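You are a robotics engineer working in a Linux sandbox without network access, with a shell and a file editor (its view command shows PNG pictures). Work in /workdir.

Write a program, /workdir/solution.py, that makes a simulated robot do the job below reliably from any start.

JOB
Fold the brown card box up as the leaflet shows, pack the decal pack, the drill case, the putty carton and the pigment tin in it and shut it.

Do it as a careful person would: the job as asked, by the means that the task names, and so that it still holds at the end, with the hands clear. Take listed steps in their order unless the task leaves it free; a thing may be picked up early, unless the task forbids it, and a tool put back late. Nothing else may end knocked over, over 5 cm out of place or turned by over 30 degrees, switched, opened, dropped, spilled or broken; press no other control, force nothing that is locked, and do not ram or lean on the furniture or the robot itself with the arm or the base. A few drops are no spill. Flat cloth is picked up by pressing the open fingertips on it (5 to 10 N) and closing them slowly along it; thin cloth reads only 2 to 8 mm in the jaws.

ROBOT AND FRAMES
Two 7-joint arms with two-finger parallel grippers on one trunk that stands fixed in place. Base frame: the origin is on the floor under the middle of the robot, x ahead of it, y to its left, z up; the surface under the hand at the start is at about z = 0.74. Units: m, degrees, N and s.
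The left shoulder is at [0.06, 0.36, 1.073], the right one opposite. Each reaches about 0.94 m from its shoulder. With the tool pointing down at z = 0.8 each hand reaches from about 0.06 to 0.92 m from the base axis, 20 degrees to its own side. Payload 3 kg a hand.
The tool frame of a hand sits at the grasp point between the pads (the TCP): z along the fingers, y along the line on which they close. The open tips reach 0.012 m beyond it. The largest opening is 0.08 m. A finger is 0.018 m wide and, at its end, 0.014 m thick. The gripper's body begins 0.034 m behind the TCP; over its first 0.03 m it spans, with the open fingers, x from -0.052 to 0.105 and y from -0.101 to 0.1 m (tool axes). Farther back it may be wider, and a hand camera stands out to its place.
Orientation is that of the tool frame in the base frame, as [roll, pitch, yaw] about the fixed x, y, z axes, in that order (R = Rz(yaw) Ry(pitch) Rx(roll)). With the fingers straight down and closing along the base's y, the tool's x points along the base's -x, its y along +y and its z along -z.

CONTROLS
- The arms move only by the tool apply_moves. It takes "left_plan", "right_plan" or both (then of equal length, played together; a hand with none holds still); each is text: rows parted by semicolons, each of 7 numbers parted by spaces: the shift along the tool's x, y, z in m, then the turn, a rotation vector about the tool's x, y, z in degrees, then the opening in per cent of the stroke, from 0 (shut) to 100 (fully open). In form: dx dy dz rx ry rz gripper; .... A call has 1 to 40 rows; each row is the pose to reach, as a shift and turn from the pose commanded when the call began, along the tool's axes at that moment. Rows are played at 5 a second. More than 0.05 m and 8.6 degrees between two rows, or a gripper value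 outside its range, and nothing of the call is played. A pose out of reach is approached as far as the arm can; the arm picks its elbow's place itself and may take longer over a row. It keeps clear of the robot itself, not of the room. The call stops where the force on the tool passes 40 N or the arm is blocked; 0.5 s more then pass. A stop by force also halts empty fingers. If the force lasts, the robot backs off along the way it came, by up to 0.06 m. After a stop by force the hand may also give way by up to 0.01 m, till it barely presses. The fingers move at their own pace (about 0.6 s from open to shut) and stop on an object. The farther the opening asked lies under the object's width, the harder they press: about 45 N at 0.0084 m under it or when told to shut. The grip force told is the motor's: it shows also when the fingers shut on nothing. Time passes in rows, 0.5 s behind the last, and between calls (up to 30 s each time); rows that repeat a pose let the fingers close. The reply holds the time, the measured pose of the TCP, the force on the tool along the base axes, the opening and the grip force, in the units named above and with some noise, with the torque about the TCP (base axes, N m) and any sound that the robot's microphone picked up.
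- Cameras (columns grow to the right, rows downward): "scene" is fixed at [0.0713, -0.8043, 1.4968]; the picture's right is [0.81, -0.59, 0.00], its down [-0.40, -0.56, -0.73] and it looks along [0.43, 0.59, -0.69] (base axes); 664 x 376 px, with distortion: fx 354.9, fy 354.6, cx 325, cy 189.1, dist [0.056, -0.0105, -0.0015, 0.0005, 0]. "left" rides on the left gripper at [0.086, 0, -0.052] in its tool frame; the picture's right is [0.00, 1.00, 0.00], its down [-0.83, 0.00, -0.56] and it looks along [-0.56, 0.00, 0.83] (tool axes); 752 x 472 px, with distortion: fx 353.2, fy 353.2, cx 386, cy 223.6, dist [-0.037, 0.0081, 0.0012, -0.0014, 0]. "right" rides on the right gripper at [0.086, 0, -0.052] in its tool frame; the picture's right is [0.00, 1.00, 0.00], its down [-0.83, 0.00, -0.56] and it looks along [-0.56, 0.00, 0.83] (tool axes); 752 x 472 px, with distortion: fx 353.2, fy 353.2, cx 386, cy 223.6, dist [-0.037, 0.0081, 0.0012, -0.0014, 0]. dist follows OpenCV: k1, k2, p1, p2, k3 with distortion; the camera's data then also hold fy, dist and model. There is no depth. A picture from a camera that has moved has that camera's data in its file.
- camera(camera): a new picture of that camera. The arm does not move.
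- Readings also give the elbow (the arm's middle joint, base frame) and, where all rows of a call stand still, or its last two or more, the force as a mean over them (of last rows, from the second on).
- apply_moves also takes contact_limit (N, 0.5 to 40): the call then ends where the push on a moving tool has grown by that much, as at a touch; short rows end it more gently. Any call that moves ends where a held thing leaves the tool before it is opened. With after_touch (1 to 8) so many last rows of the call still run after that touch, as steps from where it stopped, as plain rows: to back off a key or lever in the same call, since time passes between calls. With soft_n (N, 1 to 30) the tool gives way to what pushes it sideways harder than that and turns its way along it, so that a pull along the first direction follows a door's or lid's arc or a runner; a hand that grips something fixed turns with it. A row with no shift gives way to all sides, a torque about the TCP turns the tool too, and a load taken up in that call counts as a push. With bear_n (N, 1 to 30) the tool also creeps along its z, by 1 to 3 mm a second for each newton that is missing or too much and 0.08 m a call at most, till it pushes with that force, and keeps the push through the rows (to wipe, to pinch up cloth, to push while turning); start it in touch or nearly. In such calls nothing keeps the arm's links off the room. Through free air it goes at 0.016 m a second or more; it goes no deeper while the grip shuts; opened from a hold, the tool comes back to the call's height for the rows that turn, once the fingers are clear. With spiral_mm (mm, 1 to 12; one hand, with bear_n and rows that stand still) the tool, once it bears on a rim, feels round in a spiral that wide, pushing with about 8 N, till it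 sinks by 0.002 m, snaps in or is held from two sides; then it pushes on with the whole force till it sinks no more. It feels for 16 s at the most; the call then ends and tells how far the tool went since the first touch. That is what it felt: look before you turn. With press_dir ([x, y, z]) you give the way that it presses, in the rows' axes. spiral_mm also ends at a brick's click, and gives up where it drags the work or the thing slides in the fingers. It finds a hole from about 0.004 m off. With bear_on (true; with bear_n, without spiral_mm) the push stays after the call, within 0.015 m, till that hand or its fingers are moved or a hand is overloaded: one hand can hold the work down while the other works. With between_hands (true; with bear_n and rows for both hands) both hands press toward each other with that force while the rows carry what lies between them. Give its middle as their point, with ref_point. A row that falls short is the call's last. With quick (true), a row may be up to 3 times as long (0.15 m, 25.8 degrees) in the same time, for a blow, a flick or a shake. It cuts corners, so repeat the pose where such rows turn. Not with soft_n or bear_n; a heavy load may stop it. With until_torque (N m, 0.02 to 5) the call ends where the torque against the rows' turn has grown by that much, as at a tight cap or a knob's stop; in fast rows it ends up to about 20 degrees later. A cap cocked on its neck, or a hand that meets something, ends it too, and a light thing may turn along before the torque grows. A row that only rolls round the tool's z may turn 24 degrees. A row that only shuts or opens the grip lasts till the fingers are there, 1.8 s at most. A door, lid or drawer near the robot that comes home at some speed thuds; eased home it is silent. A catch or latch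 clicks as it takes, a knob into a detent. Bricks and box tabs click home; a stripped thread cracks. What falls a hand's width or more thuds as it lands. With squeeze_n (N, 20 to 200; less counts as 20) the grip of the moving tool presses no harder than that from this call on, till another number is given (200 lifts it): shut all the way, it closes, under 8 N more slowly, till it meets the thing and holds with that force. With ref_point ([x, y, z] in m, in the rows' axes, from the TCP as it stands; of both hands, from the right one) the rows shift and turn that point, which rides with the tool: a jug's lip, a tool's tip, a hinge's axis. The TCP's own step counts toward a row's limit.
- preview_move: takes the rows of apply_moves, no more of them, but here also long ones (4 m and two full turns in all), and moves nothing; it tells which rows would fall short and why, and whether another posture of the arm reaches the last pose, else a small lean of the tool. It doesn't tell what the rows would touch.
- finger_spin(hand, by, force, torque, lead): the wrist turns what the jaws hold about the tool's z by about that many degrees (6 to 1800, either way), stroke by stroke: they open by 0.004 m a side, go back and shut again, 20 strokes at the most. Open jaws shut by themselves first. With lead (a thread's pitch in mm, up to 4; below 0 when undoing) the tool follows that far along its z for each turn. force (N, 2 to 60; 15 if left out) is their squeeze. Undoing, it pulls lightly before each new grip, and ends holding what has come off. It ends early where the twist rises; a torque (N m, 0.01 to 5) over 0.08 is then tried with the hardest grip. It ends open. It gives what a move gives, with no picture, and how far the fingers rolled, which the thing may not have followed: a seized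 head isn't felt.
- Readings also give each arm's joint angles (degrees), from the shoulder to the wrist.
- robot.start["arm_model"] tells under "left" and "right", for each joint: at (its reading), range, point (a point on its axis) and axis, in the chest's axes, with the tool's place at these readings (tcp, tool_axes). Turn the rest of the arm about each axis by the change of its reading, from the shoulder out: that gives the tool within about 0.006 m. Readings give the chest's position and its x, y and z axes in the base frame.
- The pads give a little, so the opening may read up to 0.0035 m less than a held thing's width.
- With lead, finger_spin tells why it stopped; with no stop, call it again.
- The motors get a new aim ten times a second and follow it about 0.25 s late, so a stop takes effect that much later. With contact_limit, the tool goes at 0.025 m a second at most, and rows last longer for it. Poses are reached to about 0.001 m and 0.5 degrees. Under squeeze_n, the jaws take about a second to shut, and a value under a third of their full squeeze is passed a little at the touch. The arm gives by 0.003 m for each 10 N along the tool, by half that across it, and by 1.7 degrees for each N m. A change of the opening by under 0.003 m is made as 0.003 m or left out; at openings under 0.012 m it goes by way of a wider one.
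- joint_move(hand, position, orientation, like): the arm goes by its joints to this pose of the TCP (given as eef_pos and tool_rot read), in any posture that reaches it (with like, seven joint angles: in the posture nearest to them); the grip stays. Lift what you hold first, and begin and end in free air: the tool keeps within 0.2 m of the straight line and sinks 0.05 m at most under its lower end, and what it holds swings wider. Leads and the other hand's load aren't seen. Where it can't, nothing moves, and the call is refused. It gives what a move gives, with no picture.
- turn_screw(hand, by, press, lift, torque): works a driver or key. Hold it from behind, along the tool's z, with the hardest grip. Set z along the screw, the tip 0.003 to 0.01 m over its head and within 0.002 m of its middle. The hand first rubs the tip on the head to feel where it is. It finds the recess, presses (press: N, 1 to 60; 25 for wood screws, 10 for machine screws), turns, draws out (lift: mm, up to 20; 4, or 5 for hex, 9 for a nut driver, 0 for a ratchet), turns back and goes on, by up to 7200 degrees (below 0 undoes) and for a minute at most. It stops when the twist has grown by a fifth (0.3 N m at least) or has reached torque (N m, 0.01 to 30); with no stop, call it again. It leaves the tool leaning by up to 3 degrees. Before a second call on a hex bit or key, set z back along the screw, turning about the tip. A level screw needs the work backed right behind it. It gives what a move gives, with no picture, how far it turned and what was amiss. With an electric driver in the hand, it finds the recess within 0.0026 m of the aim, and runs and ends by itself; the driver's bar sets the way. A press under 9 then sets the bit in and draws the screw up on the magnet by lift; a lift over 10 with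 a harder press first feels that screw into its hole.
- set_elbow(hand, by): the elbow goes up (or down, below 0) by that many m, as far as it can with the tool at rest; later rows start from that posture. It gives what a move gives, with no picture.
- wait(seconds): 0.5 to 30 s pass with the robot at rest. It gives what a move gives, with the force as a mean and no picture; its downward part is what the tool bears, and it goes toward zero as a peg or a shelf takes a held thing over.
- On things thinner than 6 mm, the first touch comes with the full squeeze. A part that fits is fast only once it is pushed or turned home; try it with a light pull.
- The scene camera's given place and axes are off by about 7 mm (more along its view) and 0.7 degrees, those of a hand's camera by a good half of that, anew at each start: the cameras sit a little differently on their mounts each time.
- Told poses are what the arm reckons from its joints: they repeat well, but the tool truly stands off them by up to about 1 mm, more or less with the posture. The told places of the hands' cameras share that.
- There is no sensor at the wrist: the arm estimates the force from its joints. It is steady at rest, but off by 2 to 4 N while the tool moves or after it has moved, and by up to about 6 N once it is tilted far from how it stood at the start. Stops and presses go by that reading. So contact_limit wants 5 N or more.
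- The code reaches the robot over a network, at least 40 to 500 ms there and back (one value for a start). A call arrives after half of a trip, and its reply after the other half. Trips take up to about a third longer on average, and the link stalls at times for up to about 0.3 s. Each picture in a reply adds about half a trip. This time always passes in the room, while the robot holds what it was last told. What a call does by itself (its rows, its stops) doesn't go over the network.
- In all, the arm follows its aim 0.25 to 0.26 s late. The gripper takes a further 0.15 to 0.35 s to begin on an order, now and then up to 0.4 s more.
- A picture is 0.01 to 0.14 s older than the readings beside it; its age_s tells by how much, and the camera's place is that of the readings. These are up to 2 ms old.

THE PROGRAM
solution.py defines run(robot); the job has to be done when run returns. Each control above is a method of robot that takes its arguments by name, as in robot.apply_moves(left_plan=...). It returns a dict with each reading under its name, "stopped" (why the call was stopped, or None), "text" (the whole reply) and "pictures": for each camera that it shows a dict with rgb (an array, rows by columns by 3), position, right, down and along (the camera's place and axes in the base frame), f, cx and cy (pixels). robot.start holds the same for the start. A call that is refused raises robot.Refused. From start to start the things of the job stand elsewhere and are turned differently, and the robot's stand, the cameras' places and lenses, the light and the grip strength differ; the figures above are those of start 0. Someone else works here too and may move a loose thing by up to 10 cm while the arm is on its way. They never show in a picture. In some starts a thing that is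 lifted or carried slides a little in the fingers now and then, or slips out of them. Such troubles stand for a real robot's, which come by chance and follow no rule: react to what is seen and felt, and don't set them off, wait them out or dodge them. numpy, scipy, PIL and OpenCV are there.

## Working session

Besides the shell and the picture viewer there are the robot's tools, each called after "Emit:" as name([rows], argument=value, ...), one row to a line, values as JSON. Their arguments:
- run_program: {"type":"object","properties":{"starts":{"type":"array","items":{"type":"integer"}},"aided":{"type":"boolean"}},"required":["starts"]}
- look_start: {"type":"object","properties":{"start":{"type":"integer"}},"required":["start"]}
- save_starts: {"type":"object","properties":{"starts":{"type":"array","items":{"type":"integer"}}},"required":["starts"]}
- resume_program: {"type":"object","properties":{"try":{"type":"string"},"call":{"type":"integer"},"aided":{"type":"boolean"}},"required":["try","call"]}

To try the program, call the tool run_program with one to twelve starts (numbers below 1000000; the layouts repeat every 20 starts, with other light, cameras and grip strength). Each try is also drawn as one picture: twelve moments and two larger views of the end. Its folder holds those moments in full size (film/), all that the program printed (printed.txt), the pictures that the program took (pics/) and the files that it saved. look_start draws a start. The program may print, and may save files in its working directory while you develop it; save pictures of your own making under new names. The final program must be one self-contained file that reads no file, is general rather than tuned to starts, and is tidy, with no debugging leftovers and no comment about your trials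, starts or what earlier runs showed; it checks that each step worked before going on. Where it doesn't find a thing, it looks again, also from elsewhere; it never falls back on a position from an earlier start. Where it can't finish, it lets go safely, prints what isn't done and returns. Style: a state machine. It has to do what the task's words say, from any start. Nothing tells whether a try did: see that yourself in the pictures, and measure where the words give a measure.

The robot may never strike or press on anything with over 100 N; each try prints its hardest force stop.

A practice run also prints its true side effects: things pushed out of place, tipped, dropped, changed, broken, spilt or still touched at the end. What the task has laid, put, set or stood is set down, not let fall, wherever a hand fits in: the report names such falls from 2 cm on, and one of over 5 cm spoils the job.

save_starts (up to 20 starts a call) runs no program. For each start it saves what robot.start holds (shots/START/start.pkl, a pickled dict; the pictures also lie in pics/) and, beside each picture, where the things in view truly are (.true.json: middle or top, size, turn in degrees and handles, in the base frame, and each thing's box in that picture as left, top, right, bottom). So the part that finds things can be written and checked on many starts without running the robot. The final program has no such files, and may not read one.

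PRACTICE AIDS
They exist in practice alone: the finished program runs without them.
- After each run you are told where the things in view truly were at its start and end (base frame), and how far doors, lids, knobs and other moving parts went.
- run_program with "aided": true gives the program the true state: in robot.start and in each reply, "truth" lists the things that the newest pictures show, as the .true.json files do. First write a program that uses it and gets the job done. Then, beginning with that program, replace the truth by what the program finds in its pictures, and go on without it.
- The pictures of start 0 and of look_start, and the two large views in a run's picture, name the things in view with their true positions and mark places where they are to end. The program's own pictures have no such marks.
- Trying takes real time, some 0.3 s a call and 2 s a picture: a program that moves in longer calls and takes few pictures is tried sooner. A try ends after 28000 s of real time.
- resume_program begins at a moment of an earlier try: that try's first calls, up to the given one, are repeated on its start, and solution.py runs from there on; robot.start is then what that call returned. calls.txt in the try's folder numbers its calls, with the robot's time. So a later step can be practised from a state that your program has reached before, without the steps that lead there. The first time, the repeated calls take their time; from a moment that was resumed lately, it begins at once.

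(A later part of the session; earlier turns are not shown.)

View /workdir/v/a.png

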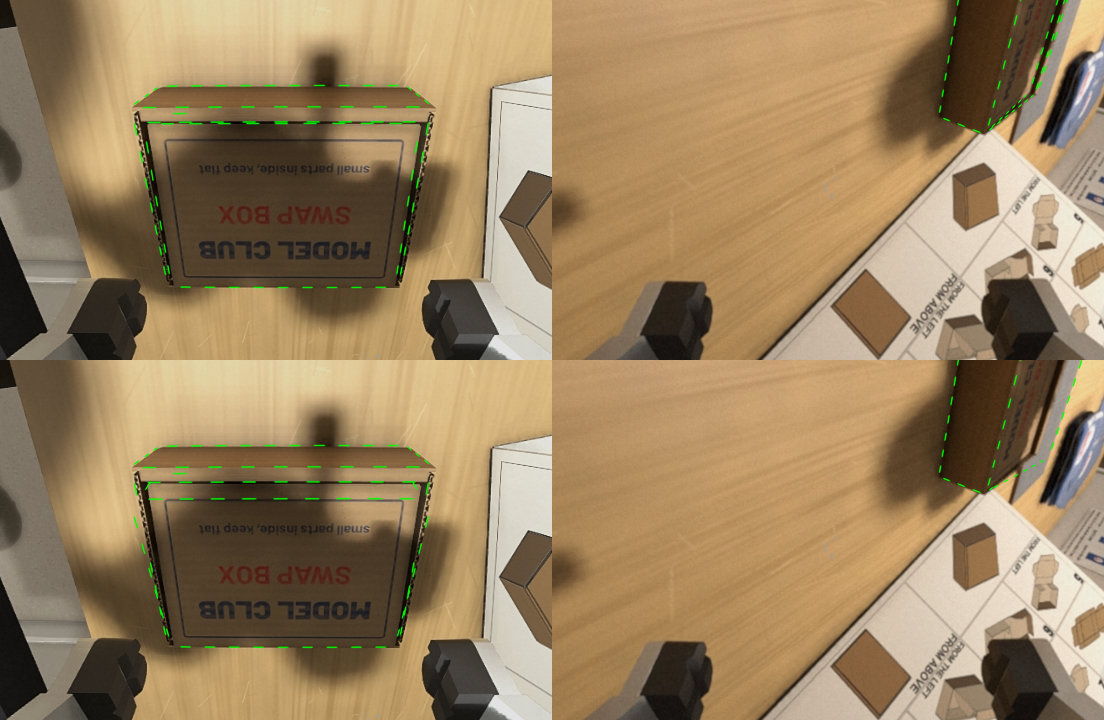

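```bash
cd /workdir && ls && wc -l src/*.py && cat final.py
```

```text
cloud.pkl
e1.py
e10.py
e11.py
e12.py
e13.py
e14.py
e15.py
e16.py
e17.py
e2.py
e20.py
e21.py
e22.py
e23.py
e24.py
e25.py
e26.py
e27.py
e28.py
e29.py
e3.py
e30.py
e31.py
e4.py
e5.py
e6.py
e7.py
e8.py
e9.py
ev.py
final.py
g1.py
g2.py
kin.py
layouts.pkl
lg.sh
lib.py
lint.py
map.py
mk.sh
mock.py
off.py
old_c_fold.py
pair.py
pics
runs
sheet.py
shots
solution.py
src
src_066
src_070
src_072
src_073
src_077
src_084
src_092
src_099
start0
t1.py
t10.py
t11.py
t12.py
t13.py
t14.py
t15.py
t2.py
t20.py
t21.py
t22.py
t23.py
t24.py
t25.py
t26.py
t27.py
t28.py
t29.py
t3.py
t30.py
t31.py
t32.py
t33.py
t34.py
t35.py
t36.py
t37.py
t38.py
t39.py
t4.py
t40.py
t41.py
t5.py
t6.py
t7.py
t8.py
t9.py
tables.pkl
v
vis.py
  200 src/a_motion.py
  173 src/b_view.py
  448 src/c_fold.py
  101 src/d_plan.py
   71 src/dev.py
  182 src/e_card.py
  157 src/e_item.py
  110 src/e_look.py
  348 src/f_job.py
 1790 total
import glob, re
head = '''"""Folds the card box as its leaflet shows, packs the four things into it and shuts it.

Job is the state machine. For each step it finds the box in the hand cameras' pictures (Eyes), makes room
and holds the card, has a hand do the step (Folder, Arms) and looks whether it worked before it goes on.

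The box's frame has its origin in the middle of the floor panel, x toward a side wall and y toward the lid.
"""

'''
text = ''.join(open(f).read() for f in sorted(glob.glob('src/[a-f]_*.py')))
text = text.replace('''
    def note(self, tag):
        self.arms.robot.show(tag, self.arms, self.box)
''', '')
text = re.sub(r'^ *self\.note\(.*\)\n', '', text, flags=re.M)
text = head + text.rstrip('\n') + '\n\n\ndef run(robot):\n    Job(robot).run()\n'
assert 'note(' not in text
open('solution.py', 'w').write(text)
```

```bash
cd /workdir && cat src/f_job.py
```

```text
LID_STEPS = ("wing", "flap", "back wall")
# The least angles at which panels count as folded.
LEAST = {"side crease": 8, "side wall": 77, "back ear": 72, "front ear": 72, "wing": 72, "flap": 30, "back wall": 25}
# Where the left and the right hand look down on the table from.
SURVEYS = [((555, 170), (555, -230)), ((480, 60), (480, -400)), ((640, 260), (640, -140))]


class Job:
    """The state machine: each state is a method that gives the name of the next state."""

    def __init__(self, robot):
        self.robot = robot
        self.arms = Arms(robot)
        self.hands, self.eyes = Folder(self.arms), Eyes(robot, self.arms)
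        self.todo = STEPS + [(name, 0) for name in ITEMS] + [("lid", 0), ("lid press", 0)]
        self.done, self.tries, self.tried = [], Counter(), False
        self.table, self.views = None, []
        self.opener, self.holder, self.pinches = "right", None, 0
        self.load, self.slots = None, {}

    def run(self):
        state, troubles = "survey", 0
        while state != "end":
            try:
                state = getattr(self, state)()
            except (Trouble, self.robot.Refused, ValueError) as trouble:
                print("%s: %s" % (state, trouble))
                troubles += 1
                state = "end" if state == "leave" else "back_off" if troubles < 25 else "leave"
        if self.todo:
            print("Not done: " + ", ".join(dict.fromkeys(name for name, _ in self.todo)))
        else:
            print("The box is folded, packed and shut.")

    @property
    def box(self):
        return self.hands.box

    @property
    def worker(self):
        """The hand that does the step at hand."""
        if len(self.done) < 2:
            return self.opener
        return "right" if self.todo[0][0] in ("side crease", "side wall", "back ear") + LID_STEPS else "left"

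    @property
    def slope(self):
        """How steeply the inner wall stands."""
        return sum(self.eyes.angles[key] for key in family(("front wall", 0)))

    def move(self, hand, ways, **options):
        self.arms.move(**{hand: ways}, **options)

    # Looking

    def look(self, *hands):
        for hand in hands:
            if self.arms.tip(hand)[2] > TABLE + 155:
                self.arms.untwist(hand)
        self.arms.settle(*hands)
        self.views = self.eyes.look(*hands, carrying=bool(self.load))
        return self.views

    def locate(self, views, widely=False):
        """Finds the box in these pictures and reads the panels that the last try may have moved."""
        find = self.eyes.search if widely else self.eyes.locate
        box = find(views, self.box, outcome(self.todo[0]) if self.tried else {})
        self.hands.box = box or self.box
        return bool(box)

    def sight(self):
        return self.eyes.sight(self.views, self.box, self.table)

    def watching(self, hand):
        """The way from which a hand looks at the step at hand."""
        name, side = self.todo[0]
        if ("back wall", 0) in self.done or name == "back wall" and self.tried:
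            return self.hands.watch(hand, 60) if hand == "left" else self.hands.astride(34, 0, 240)
        if name in LID_STEPS:
            return self.hands.watch(hand, 250, height=160) if hand == "right" else self.hands.watch(hand, 70)
        if name == "side crease" and hand == self.worker:
            return self.hands.watch(hand, 120, 70 * side)
        return self.hands.watch(hand, 70, 40 * side) if hand == self.worker else self.hands.watch(hand, 190, height=170, lean=8)

    def watch(self, hand):
        """Has one hand look at the box; tells whether it lies about where it did."""
        self.move(hand, [self.watching(hand)], roughly=True)
        return self.locate(self.look(hand))

    def stand_back(self):
        """Takes both hands off the box and up to where they see it."""
        self.arms.move(**{hand: self.hands.let_go(hand) + [self.watching(hand)] for hand in HANDS}, roughly=True)
        self.holder = None

    def overview(self, spots):
        """Has the left hand, or both, look down from high over these spots."""
        ways = {hand: [self.arms.shifted(hand, (0, 0, max(0, TABLE + 350 - self.arms.aim[hand][0][2]))),
                       BASE.way((*spot, 460), (-1, 0), (34, 0), gap=80, rest=1)] for hand, spot in zip(HANDS, spots)}
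        self.arms.move(**ways, roughly=True)
        return self.look(*ways)

    def seek(self, name):
        """Finds a thing to pack and looks at it from close by."""
        lookouts = [spots[:1] for spots in SURVEYS] + [((self.box.x, self.box.y + 60),), 90, 180, 250]
        for _ in range(12):
            thing = self.eyes.things.get(name)
            if thing:
                over = Frame(thing.frame.x, thing.frame.y, 135) if thing.solid.round else handy(thing.frame)
                self.move("left", [over.way((0, 0, 140), (1, 0), gap=60, rest=1)], roughly=True)
            elif not lookouts:
                break
            elif isinstance(lookout := lookouts.pop(0), tuple):
                self.overview(lookout)
            elif self.eyes.store:
                over = Frame(self.eyes.store.x, self.eyes.store.y, lookout)
                self.move("left", [over.way((40, 0, 200), (1, 0), gap=80, rest=1)], roughly=True)
            self.look("left")
            if name not in self.sight():
                self.eyes.things.pop(name, None)
            elif thing and self.eyes.things[name].frame.near(thing.frame, 25):
                return self.eyes.things[name]
        raise Trouble("the %s is not to be seen" % name)

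    def made(self, step):
        """Whether the last pictures show a step done."""
        (name, side), angles = step, self.eyes.angles
        front, lid = angles["front wall", 0], angles["back wall", 0] + angles["lid", 0]
        if name in ITEMS:
            if name not in self.slots or name not in self.sight():
                return False
            thing = self.eyes.things[name]
            return thing.frame.near(self.box.beside(*self.slots[name]), 12) and body_room(*thing, [], self.box) > -4
        if name == "front wall":
            return front > 33 and self.slope > 78
        if name == "inner wall":
            return front > 83 and angles["inner wall", 0] > 60 and (self.arms.clicks >= 2 or self.pinches > 1)
        if name.startswith("lid"):
            return lid > (155 if name == "lid" else 173)
        return angles[("side wall", side) if name == "side crease" else step] > LEAST[name]

    # The states

    def survey(self):
        """Finds the flat blank and maps the table."""
        seen = [self.eyes.view(self.robot.start["pictures"][hand], hand)
                for hand in HANDS if hand in self.robot.start["pictures"] and not self.views]
        for spots in SURVEYS:
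            seen += self.overview(spots)
            self.hands.box, score = max((find_blank([view]) for view in self.views), key=lambda found: found[1])
            if score > 0.6 and self.locate(self.views):
                self.table = Table(seen, self.box)
                self.sight()
                self.choose_opener()
                return "find_box"
        raise Trouble("the flat box is not to be seen")

    def choose_opener(self):
        self.opener, side = first_wall(self.table, self.box)
        self.todo[:4] = [(name, side * each) for name, each in STEPS[:4]]

    def find_box(self):
        """Looks at the box with both hands clear of it, and from farther up where it is not as expected."""
        self.stand_back()
        if self.locate(self.look(*HANDS)):
            return "check"
        self.tries["search"] += 1
        if not (self.locate(self.views, widely=True) or any(self.locate(self.overview(spots), widely=True) for spots in SURVEYS)):
            raise Trouble("the box is not to be seen")
        if not self.done and not self.tried:
            self.choose_opener()
        return "find_box" if self.tries["search"] < 10 else "leave"

    def check(self):
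        """Sees whether the step that was tried has worked, and goes on to the next one or tries again."""
        step = self.todo[0]
        if self.tried and self.made(step):
            self.done.append(self.todo.pop(0))
            if not step[0].startswith("side"):
                self.eyes.angles |= {key: angle for key, (angle, low, high) in outcome(step).items() if high - low > 20}
        elif self.tried and len(self.views) < 2 and step[0] not in ITEMS:
            return "find_box"
        elif self.tried and (step[0] == "inner wall" and self.slope < 125 or step[0] == "lid press" and not self.made(self.done[-1])):
            self.todo.insert(0, self.done.pop())
        self.tried = False
        if not self.todo:
            return "leave"
        self.tries[self.todo[0]] += 1
        name = self.todo[0][0]
        if self.tries[self.todo[0]] > 7:
            return "leave"
        return "pick" if name in ITEMS else "shut" if name.startswith("lid") else "grip" if name in LID_STEPS else "place"

    def place(self):
        """Slides the card to where the hands have room for the step."""
        walls = [side for name, side in self.done if name == "side wall"]
        place = walls and self.tries["slide", self.todo[0]] < 3 and work_place(self.table, self.box, self.todo)
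        if not place:
            return "hold"
        self.tries["slide", self.todo[0]] += 1
        hand, side, path = slide_plan(self.table, self.box, place, walls)
        other = OTHER[hand]
        self.stand_back()
        away = -OUTWARD[other]
        aside = max(away * frame.to_base((side * 92, 0, 0))[1] for frame in path + [self.box]) + 290
        self.move(other, [BASE.way((480, away * aside, 230), (0, away), gap=80)], roughly=True)
        self.hands.slide(hand, side, path)
        self.tries[self.todo[0]] -= 1
        return "find_box"

    def hold(self):
        """Has the idle hand hold the card down, and looks where it then lies."""
        (name, side), worker, holder = self.todo[0], self.worker, OTHER[self.worker]
        if self.holder == worker:
            self.stand_back()
            if not self.locate(self.look(*HANDS)):
                return "find_box"
        if self.holder != holder:
            self.hands.hold(holder, *((side * (22 if self.done else -30), 59, 23, 28) if name == "side crease" else (0, 150, 15, 26)
                                      if name in ("side wall", "back ear") else (0, 205, 15, 21)))
            self.holder = holder
            if not self.watch(worker):
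                return "find_box"
        return "fold"

    def grip(self):
        """Takes the tray by its front wall and brings it to where the lid can be worked."""
        place = work_place(self.table, self.box, self.todo)
        if self.holder != "left" or place:
            if self.holder != "left":
                self.hands.grip_tray()
                self.holder = "left"
            self.move("right", self.hands.let_go("right") + [self.watching("right")], roughly=True)
            if place:
                self.hands.shift_tray(place, self.watching)
            if not self.locate(self.look("right")):
                raise Trouble("the lid is not where the grip should have it")
        return "fold"

    def fold(self):
        """Folds one panel, then looks at it."""
        (name, side), worker, hands = self.todo[0], self.worker, self.hands
        self.tried = True
        if name == "side crease":
            hands.side_crease(worker, side)
        elif name == "side wall":
            hands.side_wall(worker, side, self.eyes.angles["side wall", side])
        elif name.endswith("ear"):
            hands.ear(worker, side)
        elif name == "front wall":
            hands.front_wall(self.eyes.angles["front wall", 0], self.slope)
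        elif name == "inner wall":
            hands.inner_wall(self.slope)
            self.pinches += 1
        elif name == "wing":
            hands.wing(side)
        elif name == "flap":
            hands.flap()
        else:
            hands.back_wall()
            hands.free_tray()
        return "check" if name not in ("side crease", "side wall", "back wall") and self.watch(worker) else "find_box"

    def pick(self):
        """Grips a thing and lifts it. One that lies too close to another is first moved aside."""
        name = self.todo[0][0]
        thing = self.seek(name)
        solid, others = thing.solid, [other for other in self.eyes.things.values() if other is not thing]
        room, grip, along, slack = best_grip(thing, others, self.box)
        spot = room < 0.5 and free_spot(thing, others, self.box, self.table)
        if in_box(self.box, thing.frame) and (room < -1 and not spot or self.tries[self.todo[0]] > 5 or self.made(self.todo[0])):
            self.done.append(self.todo.pop(0))
            return "find_box"
        if spot:
            grip = handy(thing.frame.beside(0, 0, 90))
            self.load = Load(Frame(spot.x, spot.y, grip.yaw), solid, 0)
            self.hands.take(grip, solid.grip_height, solid.length, 10)
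            self.unload()
            return "check"
        self.load = Load(grip, solid, along)
        self.hands.take(grip, solid.grip_height, solid.width, slack)
        return "put"

    def put(self):
        """Carries the thing over the box, makes sure that this is still there, and sets the thing down in it."""
        name, before = self.todo[0][0], self.box
        others = [thing for each, thing in self.eyes.things.items() if each != name and in_box(self.box, thing.frame)]
        solid = Solid(name, FLOOR, self.load.solid.on_edge)
        slot = free_slot(solid, self.load.along, others, self.box)
        grip = slot.beside(self.load.along, 0)
        self.move("left", [grip.way((0, 0, CARRY), (1, 0), step=35, rest=1)], carrying=True)
        if not self.locate(self.look("left")) or not self.box.near(before, 7):
            raise Trouble("the box has been moved")
        self.hands.box = before
        self.slots[name], self.tried = before.from_base(slot.origin)[:2], True
        self.hands.set_down(grip, solid.grip_height)
        self.eyes.things[name], self.load = Thing(slot, solid), None
        return "check" if self.watch("left") else "find_box"

    def shut(self):
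        """Brings the lid over and tucks its flap in, or presses it home."""
        self.tried = True
        if self.todo[0][0] == "lid":
            self.hands.shut(creased=self.tries[self.todo[0]] > 1)
        else:
            self.hands.press_lid()
        return "find_box"

    def unload(self):
        """Sets what the left hand holds down where it came from or was meant to go. Notes where to look for it next."""
        (grip, solid, _), self.load = self.load, None
        self.arms.wait(0.5)
        self.arms.settle("left")
        tip, axes = self.arms.tip("left"), self.arms.aim["left"][1]
        if self.arms.gap("left") > 10 and self.arms.reading["left_finger_force"] > 8:
            self.move("left", [self.arms.shifted("left", (0, 0, TABLE + CARRY - tip[2]), step=15)], carrying=True)
            self.hands.set_down(grip, solid.grip_height)
        else:
            grip = Frame(*tip[:2], np.degrees(np.arctan2(axes[1, 0], axes[0, 0])))
            self.eyes.dropped.add(solid.name)
        self.eyes.things[solid.name] = Thing(grip, solid)

    def clear_hands(self):
        """Opens the fingers a little and draws each hand back and up, the one that holds the box last."""
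        crowded = "other arm" in self.arms.heard
        if self.load:
            self.unload()
        for hand in sorted(HANDS, key=lambda each: each == self.holder) * 2:
            self.arms.settle(hand)
            point, axes = self.arms.aim[hand]
            if point[2] < TABLE + 120:
                toward = (self.arms.tip(OTHER[hand]) - point) * (1, 1, 0)
                back = np.array([0, 0, 1]) if axes[:, 2] @ toward < 0 or hand == self.holder else -axes[:, 2]
                slack = 30 if self.todo and self.todo[0][0] == "front wall" else 12
                self.move(hand, [Way(point, axes, min(80, self.arms.gap(hand) + slack), rest=2), Way(point + 20 * back, axes, step=7),
                                 Way(point + 80 * back, axes, step=20)], roughly=True, squeeze_n=200)
        self.holder = None
        if crowded:
            self.arms.move(**{hand: [self.arms.shifted(hand, (0, -100 * OUTWARD[hand], 0), step=25)] for hand in HANDS}, roughly=True)

    def back_off(self):
        self.clear_hands()
        return "find_box" if self.table else "survey"

    def leave(self):
        self.clear_hands()
        return "end"
```

```bash
cd /workdir && cat src/c_fold.py
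```

```text
OUTWARD = {"left": -1, "right": 1}      # each hand's side of the box, along the box's y
CARRY = 90                              # the height of the fingertips while they carry a thing


def end_of(hand, yaw):
    """The end of the box that lies on this hand's side: -1 for the front, 1 for the lid."""
    return OUTWARD[hand] * (1 if cos(yaw) < 0 else -1)


class Folder:
    """The hand movements that fold the card. All places are in the frame of the box."""

    def __init__(self, arms):
        self.arms = arms
        self.move = arms.move
        self.box = None
        self.gripped = None     # where the left hand reckons the box to be while it grips the front wall

    # Holding and sliding the flat card

    def watch(self, hand, out, x=0, height=190, lean=-8):
        """The way from which a hand's camera looks at the box from that hand's end."""
        end = end_of(hand, self.box.yaw)
        return self.box.way((x, end * out, height), (0, end), (0, lean * end), gap=80, rest=1)

    def hold(self, hand, x, out, lean, force):
        """Sets both open fingertips on the card and bears on it."""
        def at(height, push=0, **how):
            way = self.box.way((x, end * out, height), (0, end), (0, end * lean), (0, end * 9), gap=80, **how)
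            way.point += push * self.arms.giving(hand, way.point)
            return way

        end, push = end_of(hand, self.box.yaw), force - 3
        self.move(**{hand: [at(70), at(22), at(6, step=8)]})
        idle = self.arms.force(hand)[2]
        self.move(**{hand: [at(2, step=1.4), at(3, push, step=3.2)]})
        for _ in range(3):
            missing = force - (self.arms.force(hand)[2] - idle)
            if abs(missing) < 4:
                return
            push += np.clip(missing, -10, 8)
            self.move(**{hand: [at(3, push, step=1.5)]})
        raise Trouble("the %s hand does not bear on the card" % hand)

    def let_go(self, hand):
        """The ways that take a hand off the card and up."""
        rise = TABLE + 90 - self.arms.aim[hand][0][2]
        return [self.arms.shifted(hand, (0, 0, 18), step=9), self.arms.shifted(hand, (0, 0, rise))] if rise > 18 else []

    def slide(self, hand, side, path):
        """Grips a side wall that stands and takes the card through these frames by it; a big turn takes two grips."""
        def at(frame, height, gap, **how):
            return frame.way((side * 92, 0, height), (0, camera), gap=gap, **how)

        easy = np.array([-1, -OUTWARD[hand], 0])
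        for part in np.array_split(path, 1 + (abs(path[-1].yaw - self.box.yaw) > 90)):
            camera = np.sign(part[len(part) // 2].axes[:, 1] @ easy)
            over = at(self.box, 110, 50)
            via = [Way(over.point, Frame(0, 0, 0).way((0, 0, 0), easy).axes)] * int(len(part) < len(path))
            self.move(**{hand: via + [over, at(self.box, 28, 50, step=25), at(self.box, 28, 0, rest=2)]}, squeeze_n=40)
            self.note('handle')
            if not 1.0 < self.arms.gap(hand) < 6:
                raise Trouble("the side wall is not in the fingers")
            self.move(**{hand: [at(frame, 30, 0) for frame in (self.box, *part)] + [at(part[-1], 28, 0, rest=1)]}, carrying=True)
            self.box = part[-1]
            self.note('slid')
            self.move(**{hand: [at(self.box, 28, 30, rest=1), at(self.box, 110, 30)]}, squeeze_n=200)

    # Getting a flat panel up by its edge

    def pad(self, crease, out, camera):
        """A function that gives the way with the outer pad's lower edge at (s, z) from a crease."""
        crease, out = np.array(crease, float), np.array(out, float)

        def at(s, z, lean=2.2, gap=80, **how):
            return self.box.way((*(crease + s * out), z), camera, lean * out, gap / 2 * out, gap=gap, **how)
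        return at

    def pad_off(self, hand, at, s, z):
        """How far the outer pad's lower edge is outward of and above (s, z)."""
        (point, axes), way = self.arms.pose(hand), at(s, z)
        out = unit(at(s + 1, z).point - way.point)
        edge = np.array([0, np.sign(out @ axes[:, 1]), 0])
        off = point + axes @ (edge * self.arms.gap(hand) / 2 + (0, 0, 12)) - way.point - way.axes @ (edge * 40 + (0, 0, 12))
        return off @ out, off[2]

    def feel_table(self, hand, at, s):
        """Touches the table with the outer pad. Gives the height to ask for that has the pad just clear of it."""
        self.move(**{hand: [at(s, 90), at(s, 16), at(s, 4, 3, step=6)]})
        lag = self.pad_off(hand, at, s, 4)[1]
        self.move(**{hand: [at(s, -2.8 - lag, 3, step=1.8)]})
        table = max(self.pad_off(hand, at, s, 0)[1], -0.8)
        self.note('lag %.1f table %.1f' % (lag, table))
        if table > 2.6:
            raise Trouble("the pad came down on something")
        self.move(**{hand: [at(s, table + 0.6 - lag)]})
        return table + 0.6 - lag

    def side_crease(self, hand, side):
        """Gives a flat side wall a first bend: the back of a finger bears against its edge and lifts it."""
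        def at(s, z, y=55, **how):
            return self.box.way((side * (91.5 + s), end * y, z), (0, end), (-2.5 * side, 0), (-14 * side, 0), gap=0, **how)

        end = end_of(hand, self.box.yaw)
        self.move(**{hand: [at(47, 150, 130, rest=1), at(47, 70, 130), at(47, 25), at(47, 7, step=6)]}, squeeze_n=200)
        lag = self.arms.tip(hand)[2] - TABLE - 7.6
        self.move(**{hand: [at(47, -lag, step=1.8)]})
        top = self.arms.tip(hand)[2] - TABLE - 0.6
        self.note('lag %.1f top %.1f' % (lag, top))
        if top > 14 or self.arms.gap(hand) > 3:
            raise Trouble("the fingers came down on something")
        low = min(top, 4.2) - 2.7 - lag
        self.move(**{hand: [at(47, low + 6), at(60, low + 6, step=7), at(60, low, step=3), at(47.5, low, step=2.6)]})
        self.note('pushed')
        slack = np.clip(side * self.box.from_base(self.arms.tip(hand))[0] - 157, 0, 3)
        self.move(**{hand: [at(53 * cos(a) - 5.5 - a / 9 + slack, low + 53 * sin(a)) for a in (2, 5, 9, 14, 20, 27, 34, 41)]})
        self.note('up')
        self.move(**{hand: [at(48, 36), at(64, 40), at(64, 70, 130), at(40, 130, 130)]})
        self.note('rest')

    @staticmethod
    def swing(at, angle):
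        """The way of a pad that has pushed a side wall up to this angle."""
        lean = np.interp(angle, (10, 23, 60, 125), (2.2, 5, 5, 14))
        if angle <= 90:
            return at(53 * cos(angle) + 1.5 * sin(angle) - np.interp(angle, (25, 60), (5, 3)), min(53 * sin(angle) - 7, 40.5), lean)
        return at(39 * cos(angle) - 1.5 * sin(angle), 1.5 + 39 * sin(angle) + 2.5 * cos(angle), lean)

    # The leaflet's steps 2 to 5: the tray

    def side_wall(self, hand, side, angle):
        """Folds a side wall that stands at this angle far over, so that it springs back to upright."""
        end = end_of(hand, self.box.yaw)
        at = self.pad((side * 91.5, end * 25), (side, 0), (0, end))
        low = np.clip(53 * sin(min(angle, 90)) - 9, 3, 17)
        self.move(**{hand: [at(63, 90), at(63, 25), at(61, low, step=12), at(50, low, step=6)]
                     + [self.swing(at, a) for a in (16, 23, 32, 41, 50, 60, 70, 80, 90, 102, 114, 125) if 53 * sin(a) > low + 7]})
        idle = self.arms.force(hand)
        for s, z in ((-29, 29), (-33, 24), (-36, 19.5), (-38, 15)):
            self.move(**{hand: [at(s, z, 14, step=3)]})
            self.note('over')
            if np.linalg.norm(self.arms.force(hand) - idle) > 20:
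                break
        self.arms.wait(4)
        self.note('held')
        self.move(**{hand: [at(-30, 30, 14), at(-12, 42, 12), at(16, 42, 6), at(16, 80)]})

    def ear(self, hand, side):
        """Sweeps an ear round with the inner finger and pinches it toward its side wall."""
        end = OUTWARD[hand]

        def at(x, y, z, gap, **how):
            return self.box.way((side * x, end * y, z), (0, end), gap=gap, **how)

        def on_ear(angle, z, off=1.5, **how):
            out = np.array([side * cos(np.clip(angle + 8, 33, 90)), end * sin(np.clip(angle + 8, 33, 90))])
            corner = (side * (91.5 - 46 * sin(angle) + off * cos(angle)), end * (68.3 + 46 * cos(angle) + off * sin(angle)), z)
            return self.box.way(corner, out, out * np.interp(angle, (50, 90), (5, 0)),
                                14 * side * end * np.array([-out[1], out[0]]) - 9 * out, gap=0, **how)

        ways = [on_ear(0, 80, 30), on_ear(0, 15, 28), on_ear(0, 15, step=9)]
        ways += [on_ear(angle, np.interp(angle, (50, 90), (15, 20))) for angle in np.linspace(8.2, 90, 11)]
        ways += [at(78, 82, 20, 0), at(84, 82, 20, 48, rest=3), at(84, 70, 20, 48, step=6), at(78, 68, 20, 40, rest=1),
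                 at(78, 50, 20, 40, step=9), at(78, 42, 20, 40, step=8), at(82, 40, 20, 15), at(87, 40, 20, 15)]
        self.move(**{hand: ways})
        self.arms.wait(3)
        self.note('pinched')
        self.move(**{hand: [at(85, 40, 20, 34), at(79, 40, 20, 34, rest=1), at(79, 40, 80, 34, step=20)]})

    def front(self, s, z, gap, lean=0, off=0, box=None, **how):
        """The left hand's way with a spot of its fingertips s outside the front crease; lean and off count outward."""
        return (box or self.box).way((0, -71.5 - s, z), (1, 0), (0, -lean), (0, -off), gap=gap, **how)

    def raise_edge(self):
        """Gives the flat inner wall a first bend: the outer pad bears against its edge and lifts it."""
        at = self.pad((0, -71.5), (0, -1), (1, 0))
        clear = self.feel_table("left", at, 119) - 0.8
        self.move(left=[at(102.5, clear, step=2.8, rest=2)]
                  + [at(s, clear + z) for s, z in ((102, 2.5), (101.2, 8), (99.5, 16), (96.5, 25), (92, 35), (86, 43))])
        self.note('lifted')
        bearing = self.arms.force("left")
        self.move(left=[at(116, 42, step=15)])
        self.note('off')
        if (self.arms.force("left") - bearing) @ self.box.axes[:, 1] < 3.5:
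            raise Trouble("the edge has slipped off the pad")

    def front_wall(self, angle, slope):
        """Pushes the inner wall up, grips it, swings the front wall up by it and rolls it over once.

        angle, slope: how steeply the front wall and the inner wall stand to begin with.
        The pad's arcs widen as they go: that draws the bend into the crease next to the front wall.
        """
        def on_wall(front, slope, reach, lean, gap, off=0, out=0, up=0, **how):
            return self.front(53.3 * cos(front) + reach * cos(slope) + out, 1.5 + 53.3 * sin(front) + reach * sin(slope) + up,
                              gap, lean, off, **how)

        def pushing(slope, reach, back=0, up=0, **how):
            lean = np.interp(slope, (30, 70), (2.2, 10))
            return on_wall(angle, slope, reach, lean, 80, 40, back - 3.5 - 11 * sin(lean), up - 11 * cos(lean), **how)

        if slope < 17:
            self.raise_edge()
            angle, slope = 0, 14
        else:
            slope = min(slope, 70)
            self.move(left=[pushing(slope, 56, 14, 80)])
        self.move(left=[pushing(slope, 56, 14, step=15), pushing(slope, 56, step=6)]
                  + [pushing(*pose) for pose in np.linspace((slope, 56), (82, 61), 11)[1:]])
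        self.note('pushed')
        self.move(left=[on_wall(angle, 80, 27, 10, gap, gap / 2, 3, step=12) for gap in range(80, 10, -10)]
                  + [on_wall(angle, 80, 27, 10, 12, 6, 3, rest=1), on_wall(angle, 80, 27, 10, 0, rest=3)])
        self.note('gripped')
        if not 1.0 < self.arms.gap("left") < 6:
            raise Trouble("the inner wall is not in the fingers")
        self.move(left=[on_wall(front, slope, 28, 90 - slope, 0) for front, slope in np.linspace((angle, 80), (92, 112), 9)[1:]])
        self.arms.wait(1.5)
        self.note('swung')
        self.move(left=[on_wall(90, 112, 28, lean, 50, off) for lean, off in ((-22, 0), (-15, 3), (-7, 13), (0, 24))]
                  + [on_wall(90, slope, reach, 0, 50, 25) for slope, reach in np.linspace((124, 29), (194, 42), 8)])
        self.arms.wait(2.5)
        self.note('rolled')
        self.move(left=[self.front(s, z, 50, 0, 25, step=15) for s, z in ((-32, 72), (-13, 98), (40, 115))])

    def inner_wall(self, slope):
        """Rolls the inner wall down inside, pinches it to the front wall and presses its tabs home."""
        def pads(outer, inner, z, **how):
            return way((outer + inner) / 2, z, outer - inner, **how)

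        def pressing(push):
            down = way(-3, 17, 0, step=1.2)
            down.point += push * self.arms.giving("left", down.point)
            return down

        way = self.front
        if slope < 128:
            self.move(left=[way(72, 115, 46), way(72, 84, 46)]
                      + [way(s, z, 46, step=14) for s, z in ((38, 85), (13, 79), (-4, 68))]
                      + [way(-11, 56, 46, step=8), way(-16, 44, 52, step=7)])
        elif slope < 235:
            self.move(left=[way(62, 90, 56, 32, 28), way(58, 33, 56, 32, 28, step=25), way(30, 36, 56, 32, 28, step=14),
                            way(4, 42, 56, 32, 28, step=9), way(4, 41, 48, 15, 24), way(6, 38, 49, 0, 24.5)])
        else:
            self.move(left=[pads(12, -36, 90), pads(12, -36, 42, step=16)])
        self.note('over')
        ways = [pads(*each, step=6, rest=1) for each in ((6, -42, 37), (5, -35, 29), (4.5, -28, 23), (4.5, -22, 19), (4.5, -16, 17))]
        for _ in range(4):
            # As the hand leans outward, the inner pad lifts the wall, whose tabs drag on the floor.
            self.move(left=ways + [way(-2, 18, 14, 3), way(-0.5, 20, 0, 8, rest=3), way(-3, 17, 0, rest=2)], squeeze_n=200)
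            self.note('shut')
            if self.arms.gap("left") < 11.5:
                break
            ways = [pads(4, -self.arms.gap("left") - 1, 14, rest=3)]
        else:
            raise Trouble("the inner wall does not close")
        self.move(left=[way(-3, 17, 0, rest=4)], squeeze_n=20)
        for push in range(16, 62, 4):
            if self.arms.clicks >= 2 or np.linalg.norm(self.arms.force("left")) > 32:
                break
            self.move(left=[pressing(push)])
            self.note('more')
        gap = 30 if self.arms.clicks else 80
        self.move(left=[way(-3, 14, 0, step=3), way(-3, 15, gap, rest=3), way(-3, 100, gap, step=25)], squeeze_n=200)

    # Steps 6 and 7: the lid

    def tray(self, pitch=0, **how):
        """The left hand's way that holds the front wall, the tray tipped forward on its front edge."""
        return self.front(1.5 - 5.1 * cos(pitch) + 36 * sin(pitch), 5.1 * sin(pitch) + 36 * cos(pitch), 0, pitch,
                          box=self.gripped, **how)

    def shift_tray(self, place, watching):
        """Slides the tray to a new place, while the right hand goes along to where it watches from."""
        self.box = self.gripped = place
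        self.move(left=[self.tray(step=14)], right=[watching("right")])

    def grip_tray(self):
        self.gripped = self.box
        self.move(left=[self.front(-3.6, 90, 36), self.front(-3.6, 36, 36, step=20), self.tray(rest=1)], squeeze_n=60)
        self.note('tray')
        if not 6 < self.arms.gap("left") < 13:
            raise Trouble("the front wall is not in the fingers")

    def lid_panel(self, crease, out, camera, flat):
        """Folds a wing or the flap: the outer finger gets under it, then the inner one holds the lid down.

        flat: it is pressed flat and so stays upright; else it keeps the spring that holds the lid shut.
        """
        crease, out = np.array(crease, float), np.array(out, float)

        def at(gap, lean, z=-3 if flat else 4.5, **how):
            return self.box.way((*(crease - 60 * out), z), camera, -lean * out, -(gap / 2 + 14) * out, gap=gap, **how)

        def hook(s, z, lean=20, **how):
            return self.box.way((*(crease + s * out), z), camera, lean * out, 40 * out, gap=80, **how)

        def top(s, z, lean, **how):
            return self.box.way((*(crease + s * out), z), camera, -lean * out, 13 * out, gap=26, **how)

        self.move(left=[self.tray(8, step=2)], right=[hook(50, 55), hook(50, 25), hook(50, 7, step=7), hook(29, 7, step=8)])
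        self.move(left=[self.tray(0, step=1.2)], right=[hook(31, 5.5, 14), hook(33, 4, 7), hook(34, 3, 1), at(80, 2, step=3), at(80, 4.5)])
        over = [at(gap, np.interp(gap, (26, 34, 42, 50, 69, 77), (22, 23, 20, 14, 10, 6.5))) for gap in np.linspace(76.4, 26, 15)]
        if flat:
            self.move(right=over + [top(-22, 15, 14), top(-24, 12, 7), top(-28, 1, 2, step=3)])
            self.arms.wait(3)
            self.note('held')
            self.move(right=[top(-26, 20, 2, step=7), top(-20, 70, 0, step=14)])
        else:
            self.move(right=over[:9] + [at(44, 18.5, rest=2)])
            self.note('held')
            self.move(right=[at(54, 11), at(66, 5), at(78, 2, rest=1), at(78, 0, 70, step=16)])

    def wing(self, side):
        self.lid_panel((side * 87, 215), (side, 0), (0, 1), flat=True)

    def flap(self):
        self.lid_panel((0, 257), (0, 1), (1, 0), flat=False)

    def behind(self, y, z, lean=45, **how):
        """The right hand's way that leans out behind the lid, the lower edge of its fingertips at (y, z)."""
        return self.box.way((0, y, z), (0, 1), (0, lean), (0, -9), gap=30, **how)

    @staticmethod
    def lid_spot(wall, lid, reach, off):
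        """The spot reach along the lid and off its middle plane, for the angles of the back wall and the lid."""
        whole = wall + lid
        return (0, 71.5 + 53.5 * cos(wall) + reach * cos(whole) + off * sin(whole),
                1.5 + 53.5 * sin(wall) + reach * sin(whole) - off * cos(whole))

    def back_wall(self):
        """Tips the tray, gets under the lid and pushes the back wall upright."""
        def on_lid(wall, lid, reach):
            spot = self.lid_spot(wall, lid, reach, 1.5 + 9 * abs(sin(wall + lid + 45)))
            return self.box.way(spot, (0, 1), (0, 45), gap=30, step=20)

        self.move(right=[self.behind(300, 120, 20), self.behind(300, 70)])
        self.move(left=[self.tray(20, step=2.5)])
        self.move(right=[self.behind(208, 70, step=25)])
        self.move(left=[self.tray(0, step=2.5)])
        self.move(right=[on_lid(*pose) for pose in ((31, 19, 100), (42, 28, 100), (52, 36, 100), (60, 30, 65),
                                                    (70, 24, 35), (80, 20, 15), (91, 18, 8))])
        self.arms.wait(3)
        self.note('held')
        self.move(right=[self.behind(y, z, step=20) for y, z in ((110, 62), (150, 65), (230, 90))] + [self.behind(310, 120)])

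    def free_tray(self):
        """Lets go of the front wall and presses on its top, so that the tabs sit deep again."""
        press = self.front(-3.6, 57, 0, -6, step=3, rest=3)
        press.point += 31 * self.arms.giving("left", press.point)
        self.move(left=[self.arms.shifted("left", (0, 0, 0), gap=36, rest=2), self.front(-3.6, 68, 36)], squeeze_n=200)
        self.move(left=[self.front(-3.6, 68, 0, -6, rest=4), self.front(-3.6, 60, 0, -6), press])
        self.note('seated')
        self.move(left=[self.front(-3.6, 62, 0, -6, step=5), self.front(-3.6, 110, 0)])

    # Step 8: shutting

    def astride(self, wall, lid, reach, lean=45, **how):
        """The right hand's way with its front finger on the lid's outer face and its rear finger behind the back wall."""
        spot = self.lid_spot(wall, lid, reach, 1.5 + 7 * abs(sin(wall + lid + lean)))
        return self.box.way(spot, (1, 0), (0, lean), (0, -47), gap=80, **how)

    def ahead(self, y, z, off=0, **how):
        """The left hand's way that leans out over the front wall, its fingertips at (y, z)."""
        return self.box.way((0, y, z), (0, -1), (0, -38), (0, off), gap=50, **how)

    def on_flap(self, lid, flap, **how):
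        _, y, z = self.lid_spot(90, lid, 132, 0)
        whole = 90 + lid + flap
        return self.ahead(y + 23 * cos(whole) + 1.5 * sin(whole), z + 23 * sin(whole) - 1.5 * cos(whole), 9, **how)

    def shut(self, creased):
        """The right hand brings the lid over and backs the box; the left one steadies it, then tucks the flap in.

        creased: the lid may give before the back wall does, so the rear finger has to raise that wall.
        """
        ahead, astride = self.ahead, self.astride
        self.move(left=[ahead(-80, 110), ahead(-72, 72), ahead(-72, 59, step=5), ahead(-71, 49, step=2)],
                  right=[astride(34, 0, 210), astride(34, 0, 122), astride(38, 0, 122)])
        self.note('steady')
        over = ((50, 35, 90, 56), (54, 65, 84, 62), (72, 47, 84, 62), (90, 29, 84, 62), (90, 47, 82, 47)) if creased else (
            (75, 10, 96), (84, 20, 85), (86, 35, 76), (87, 45, 72))
        self.move(right=[astride(*pose, step=20) for pose in ((45, 2, 118), (60, 6, 108), *over)])
        self.note('132')
        self.move(left=[ahead(-73, 59, step=4), ahead(-115, 62, step=16), ahead(-130, 150, step=30)])
        self.move(right=[astride(90, 60, 70, step=10)])
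        self.note('150')
        self.move(left=[ahead(-76, 145), self.on_flap(60, 55, step=8)] + [self.on_flap(60, a) for a in (66, 77, 88, 98, 106, 112)])
        self.note('bent')
        self.move(left=[self.on_flap(lid, flap) for lid, flap in ((63, 112), (66, 112), (69, 112), (71, 110), (73, 110))],
                  right=[astride(90, *pose) for pose in ((63, 70.5, 43), (66, 71, 41), (69, 72, 38), (71, 72.5, 36), (73, 73, 35))])
        self.note('lowered')
        self.move(right=[astride(90, 77.5, 75, 30, step=3)])
        self.note('deeper')
        self.move(left=[ahead(-73, 68, step=3), ahead(-97, 72, step=10), ahead(-120, 110)])
        self.move(right=[astride(90, *pose, step=4) for pose in ((82, 78, 25), (92.5, 82, 16))])
        self.arms.wait(2)
        self.note('shut')
        self.move(right=[self.arms.shifted("right", (0, 3, 10), step=3), self.arms.shifted("right", (0, 10, 90), step=25)])

    def press_lid(self):
        """Pushes the lid's front edge, and with it the flap, all the way down."""
        def at(z, **how):
            return self.box.way((0, -42, z), (0, -1), gap=50, **how)

        self.move(left=[at(110), at(72, step=15), at(50, step=3, rest=2)])
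        self.note('pressed')
        self.move(left=[at(60, step=5), at(120)])

    # Packing. A grip is a frame with the TCP over its origin and the hand's camera toward its x.

    def lower(self, grip, height, **options):
        """Lowers the left hand till its fingertips are at this height or it touches down. Gives the height reached."""
        try:
            self.move(left=[grip.way((0, 0, height), (1, 0), step=4.5)], **options)
        except Trouble:
            reached = self.arms.tip("left")[2] - TABLE
            if reached > height + 10 or "left the tool" in self.arms.heard:
                raise
            return max(reached + 1, height)
        return height

    def take(self, grip, height, width, slack):
        """Grips a thing with the fingertips at this height and lifts it."""
        def at(z, **how):
            return grip.way((0, 0, z), (1, 0), **how)

        self.move(left=[at(110, gap=width + slack), at(height + 34), at(height + 14, step=10)])
        height = self.lower(grip, height, contact_limit=12)
        self.move(left=[at(height, gap=0)], squeeze_n=30)
        self.note('taken')
        if not min(width, 18) - 4 < self.arms.gap("left") < width + 3:
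            raise Trouble("nothing of the right width is in the fingers")
        self.move(left=[at(height + 14, step=7), at(CARRY, step=25)], carrying=True)

    def set_down(self, grip, height):
        """Lowers the held thing and lets go of it."""
        def at(z, **how):
            return grip.way((0, 0, z), (1, 0), **how)

        self.move(left=[at(CARRY, step=35), at(64, step=15)], carrying=True)
        self.lower(grip, height, carrying=True, contact_limit=15)
        self.note('set')
        self.move(left=[self.arms.shifted("left", (0, 0, 0), gap=min(80, self.arms.gap("left") + 8.5), rest=1),
                        at(64, step=20), at(130)], squeeze_n=200)

    def note(self, tag):
        self.arms.robot.show(tag, self.arms, self.box)
```

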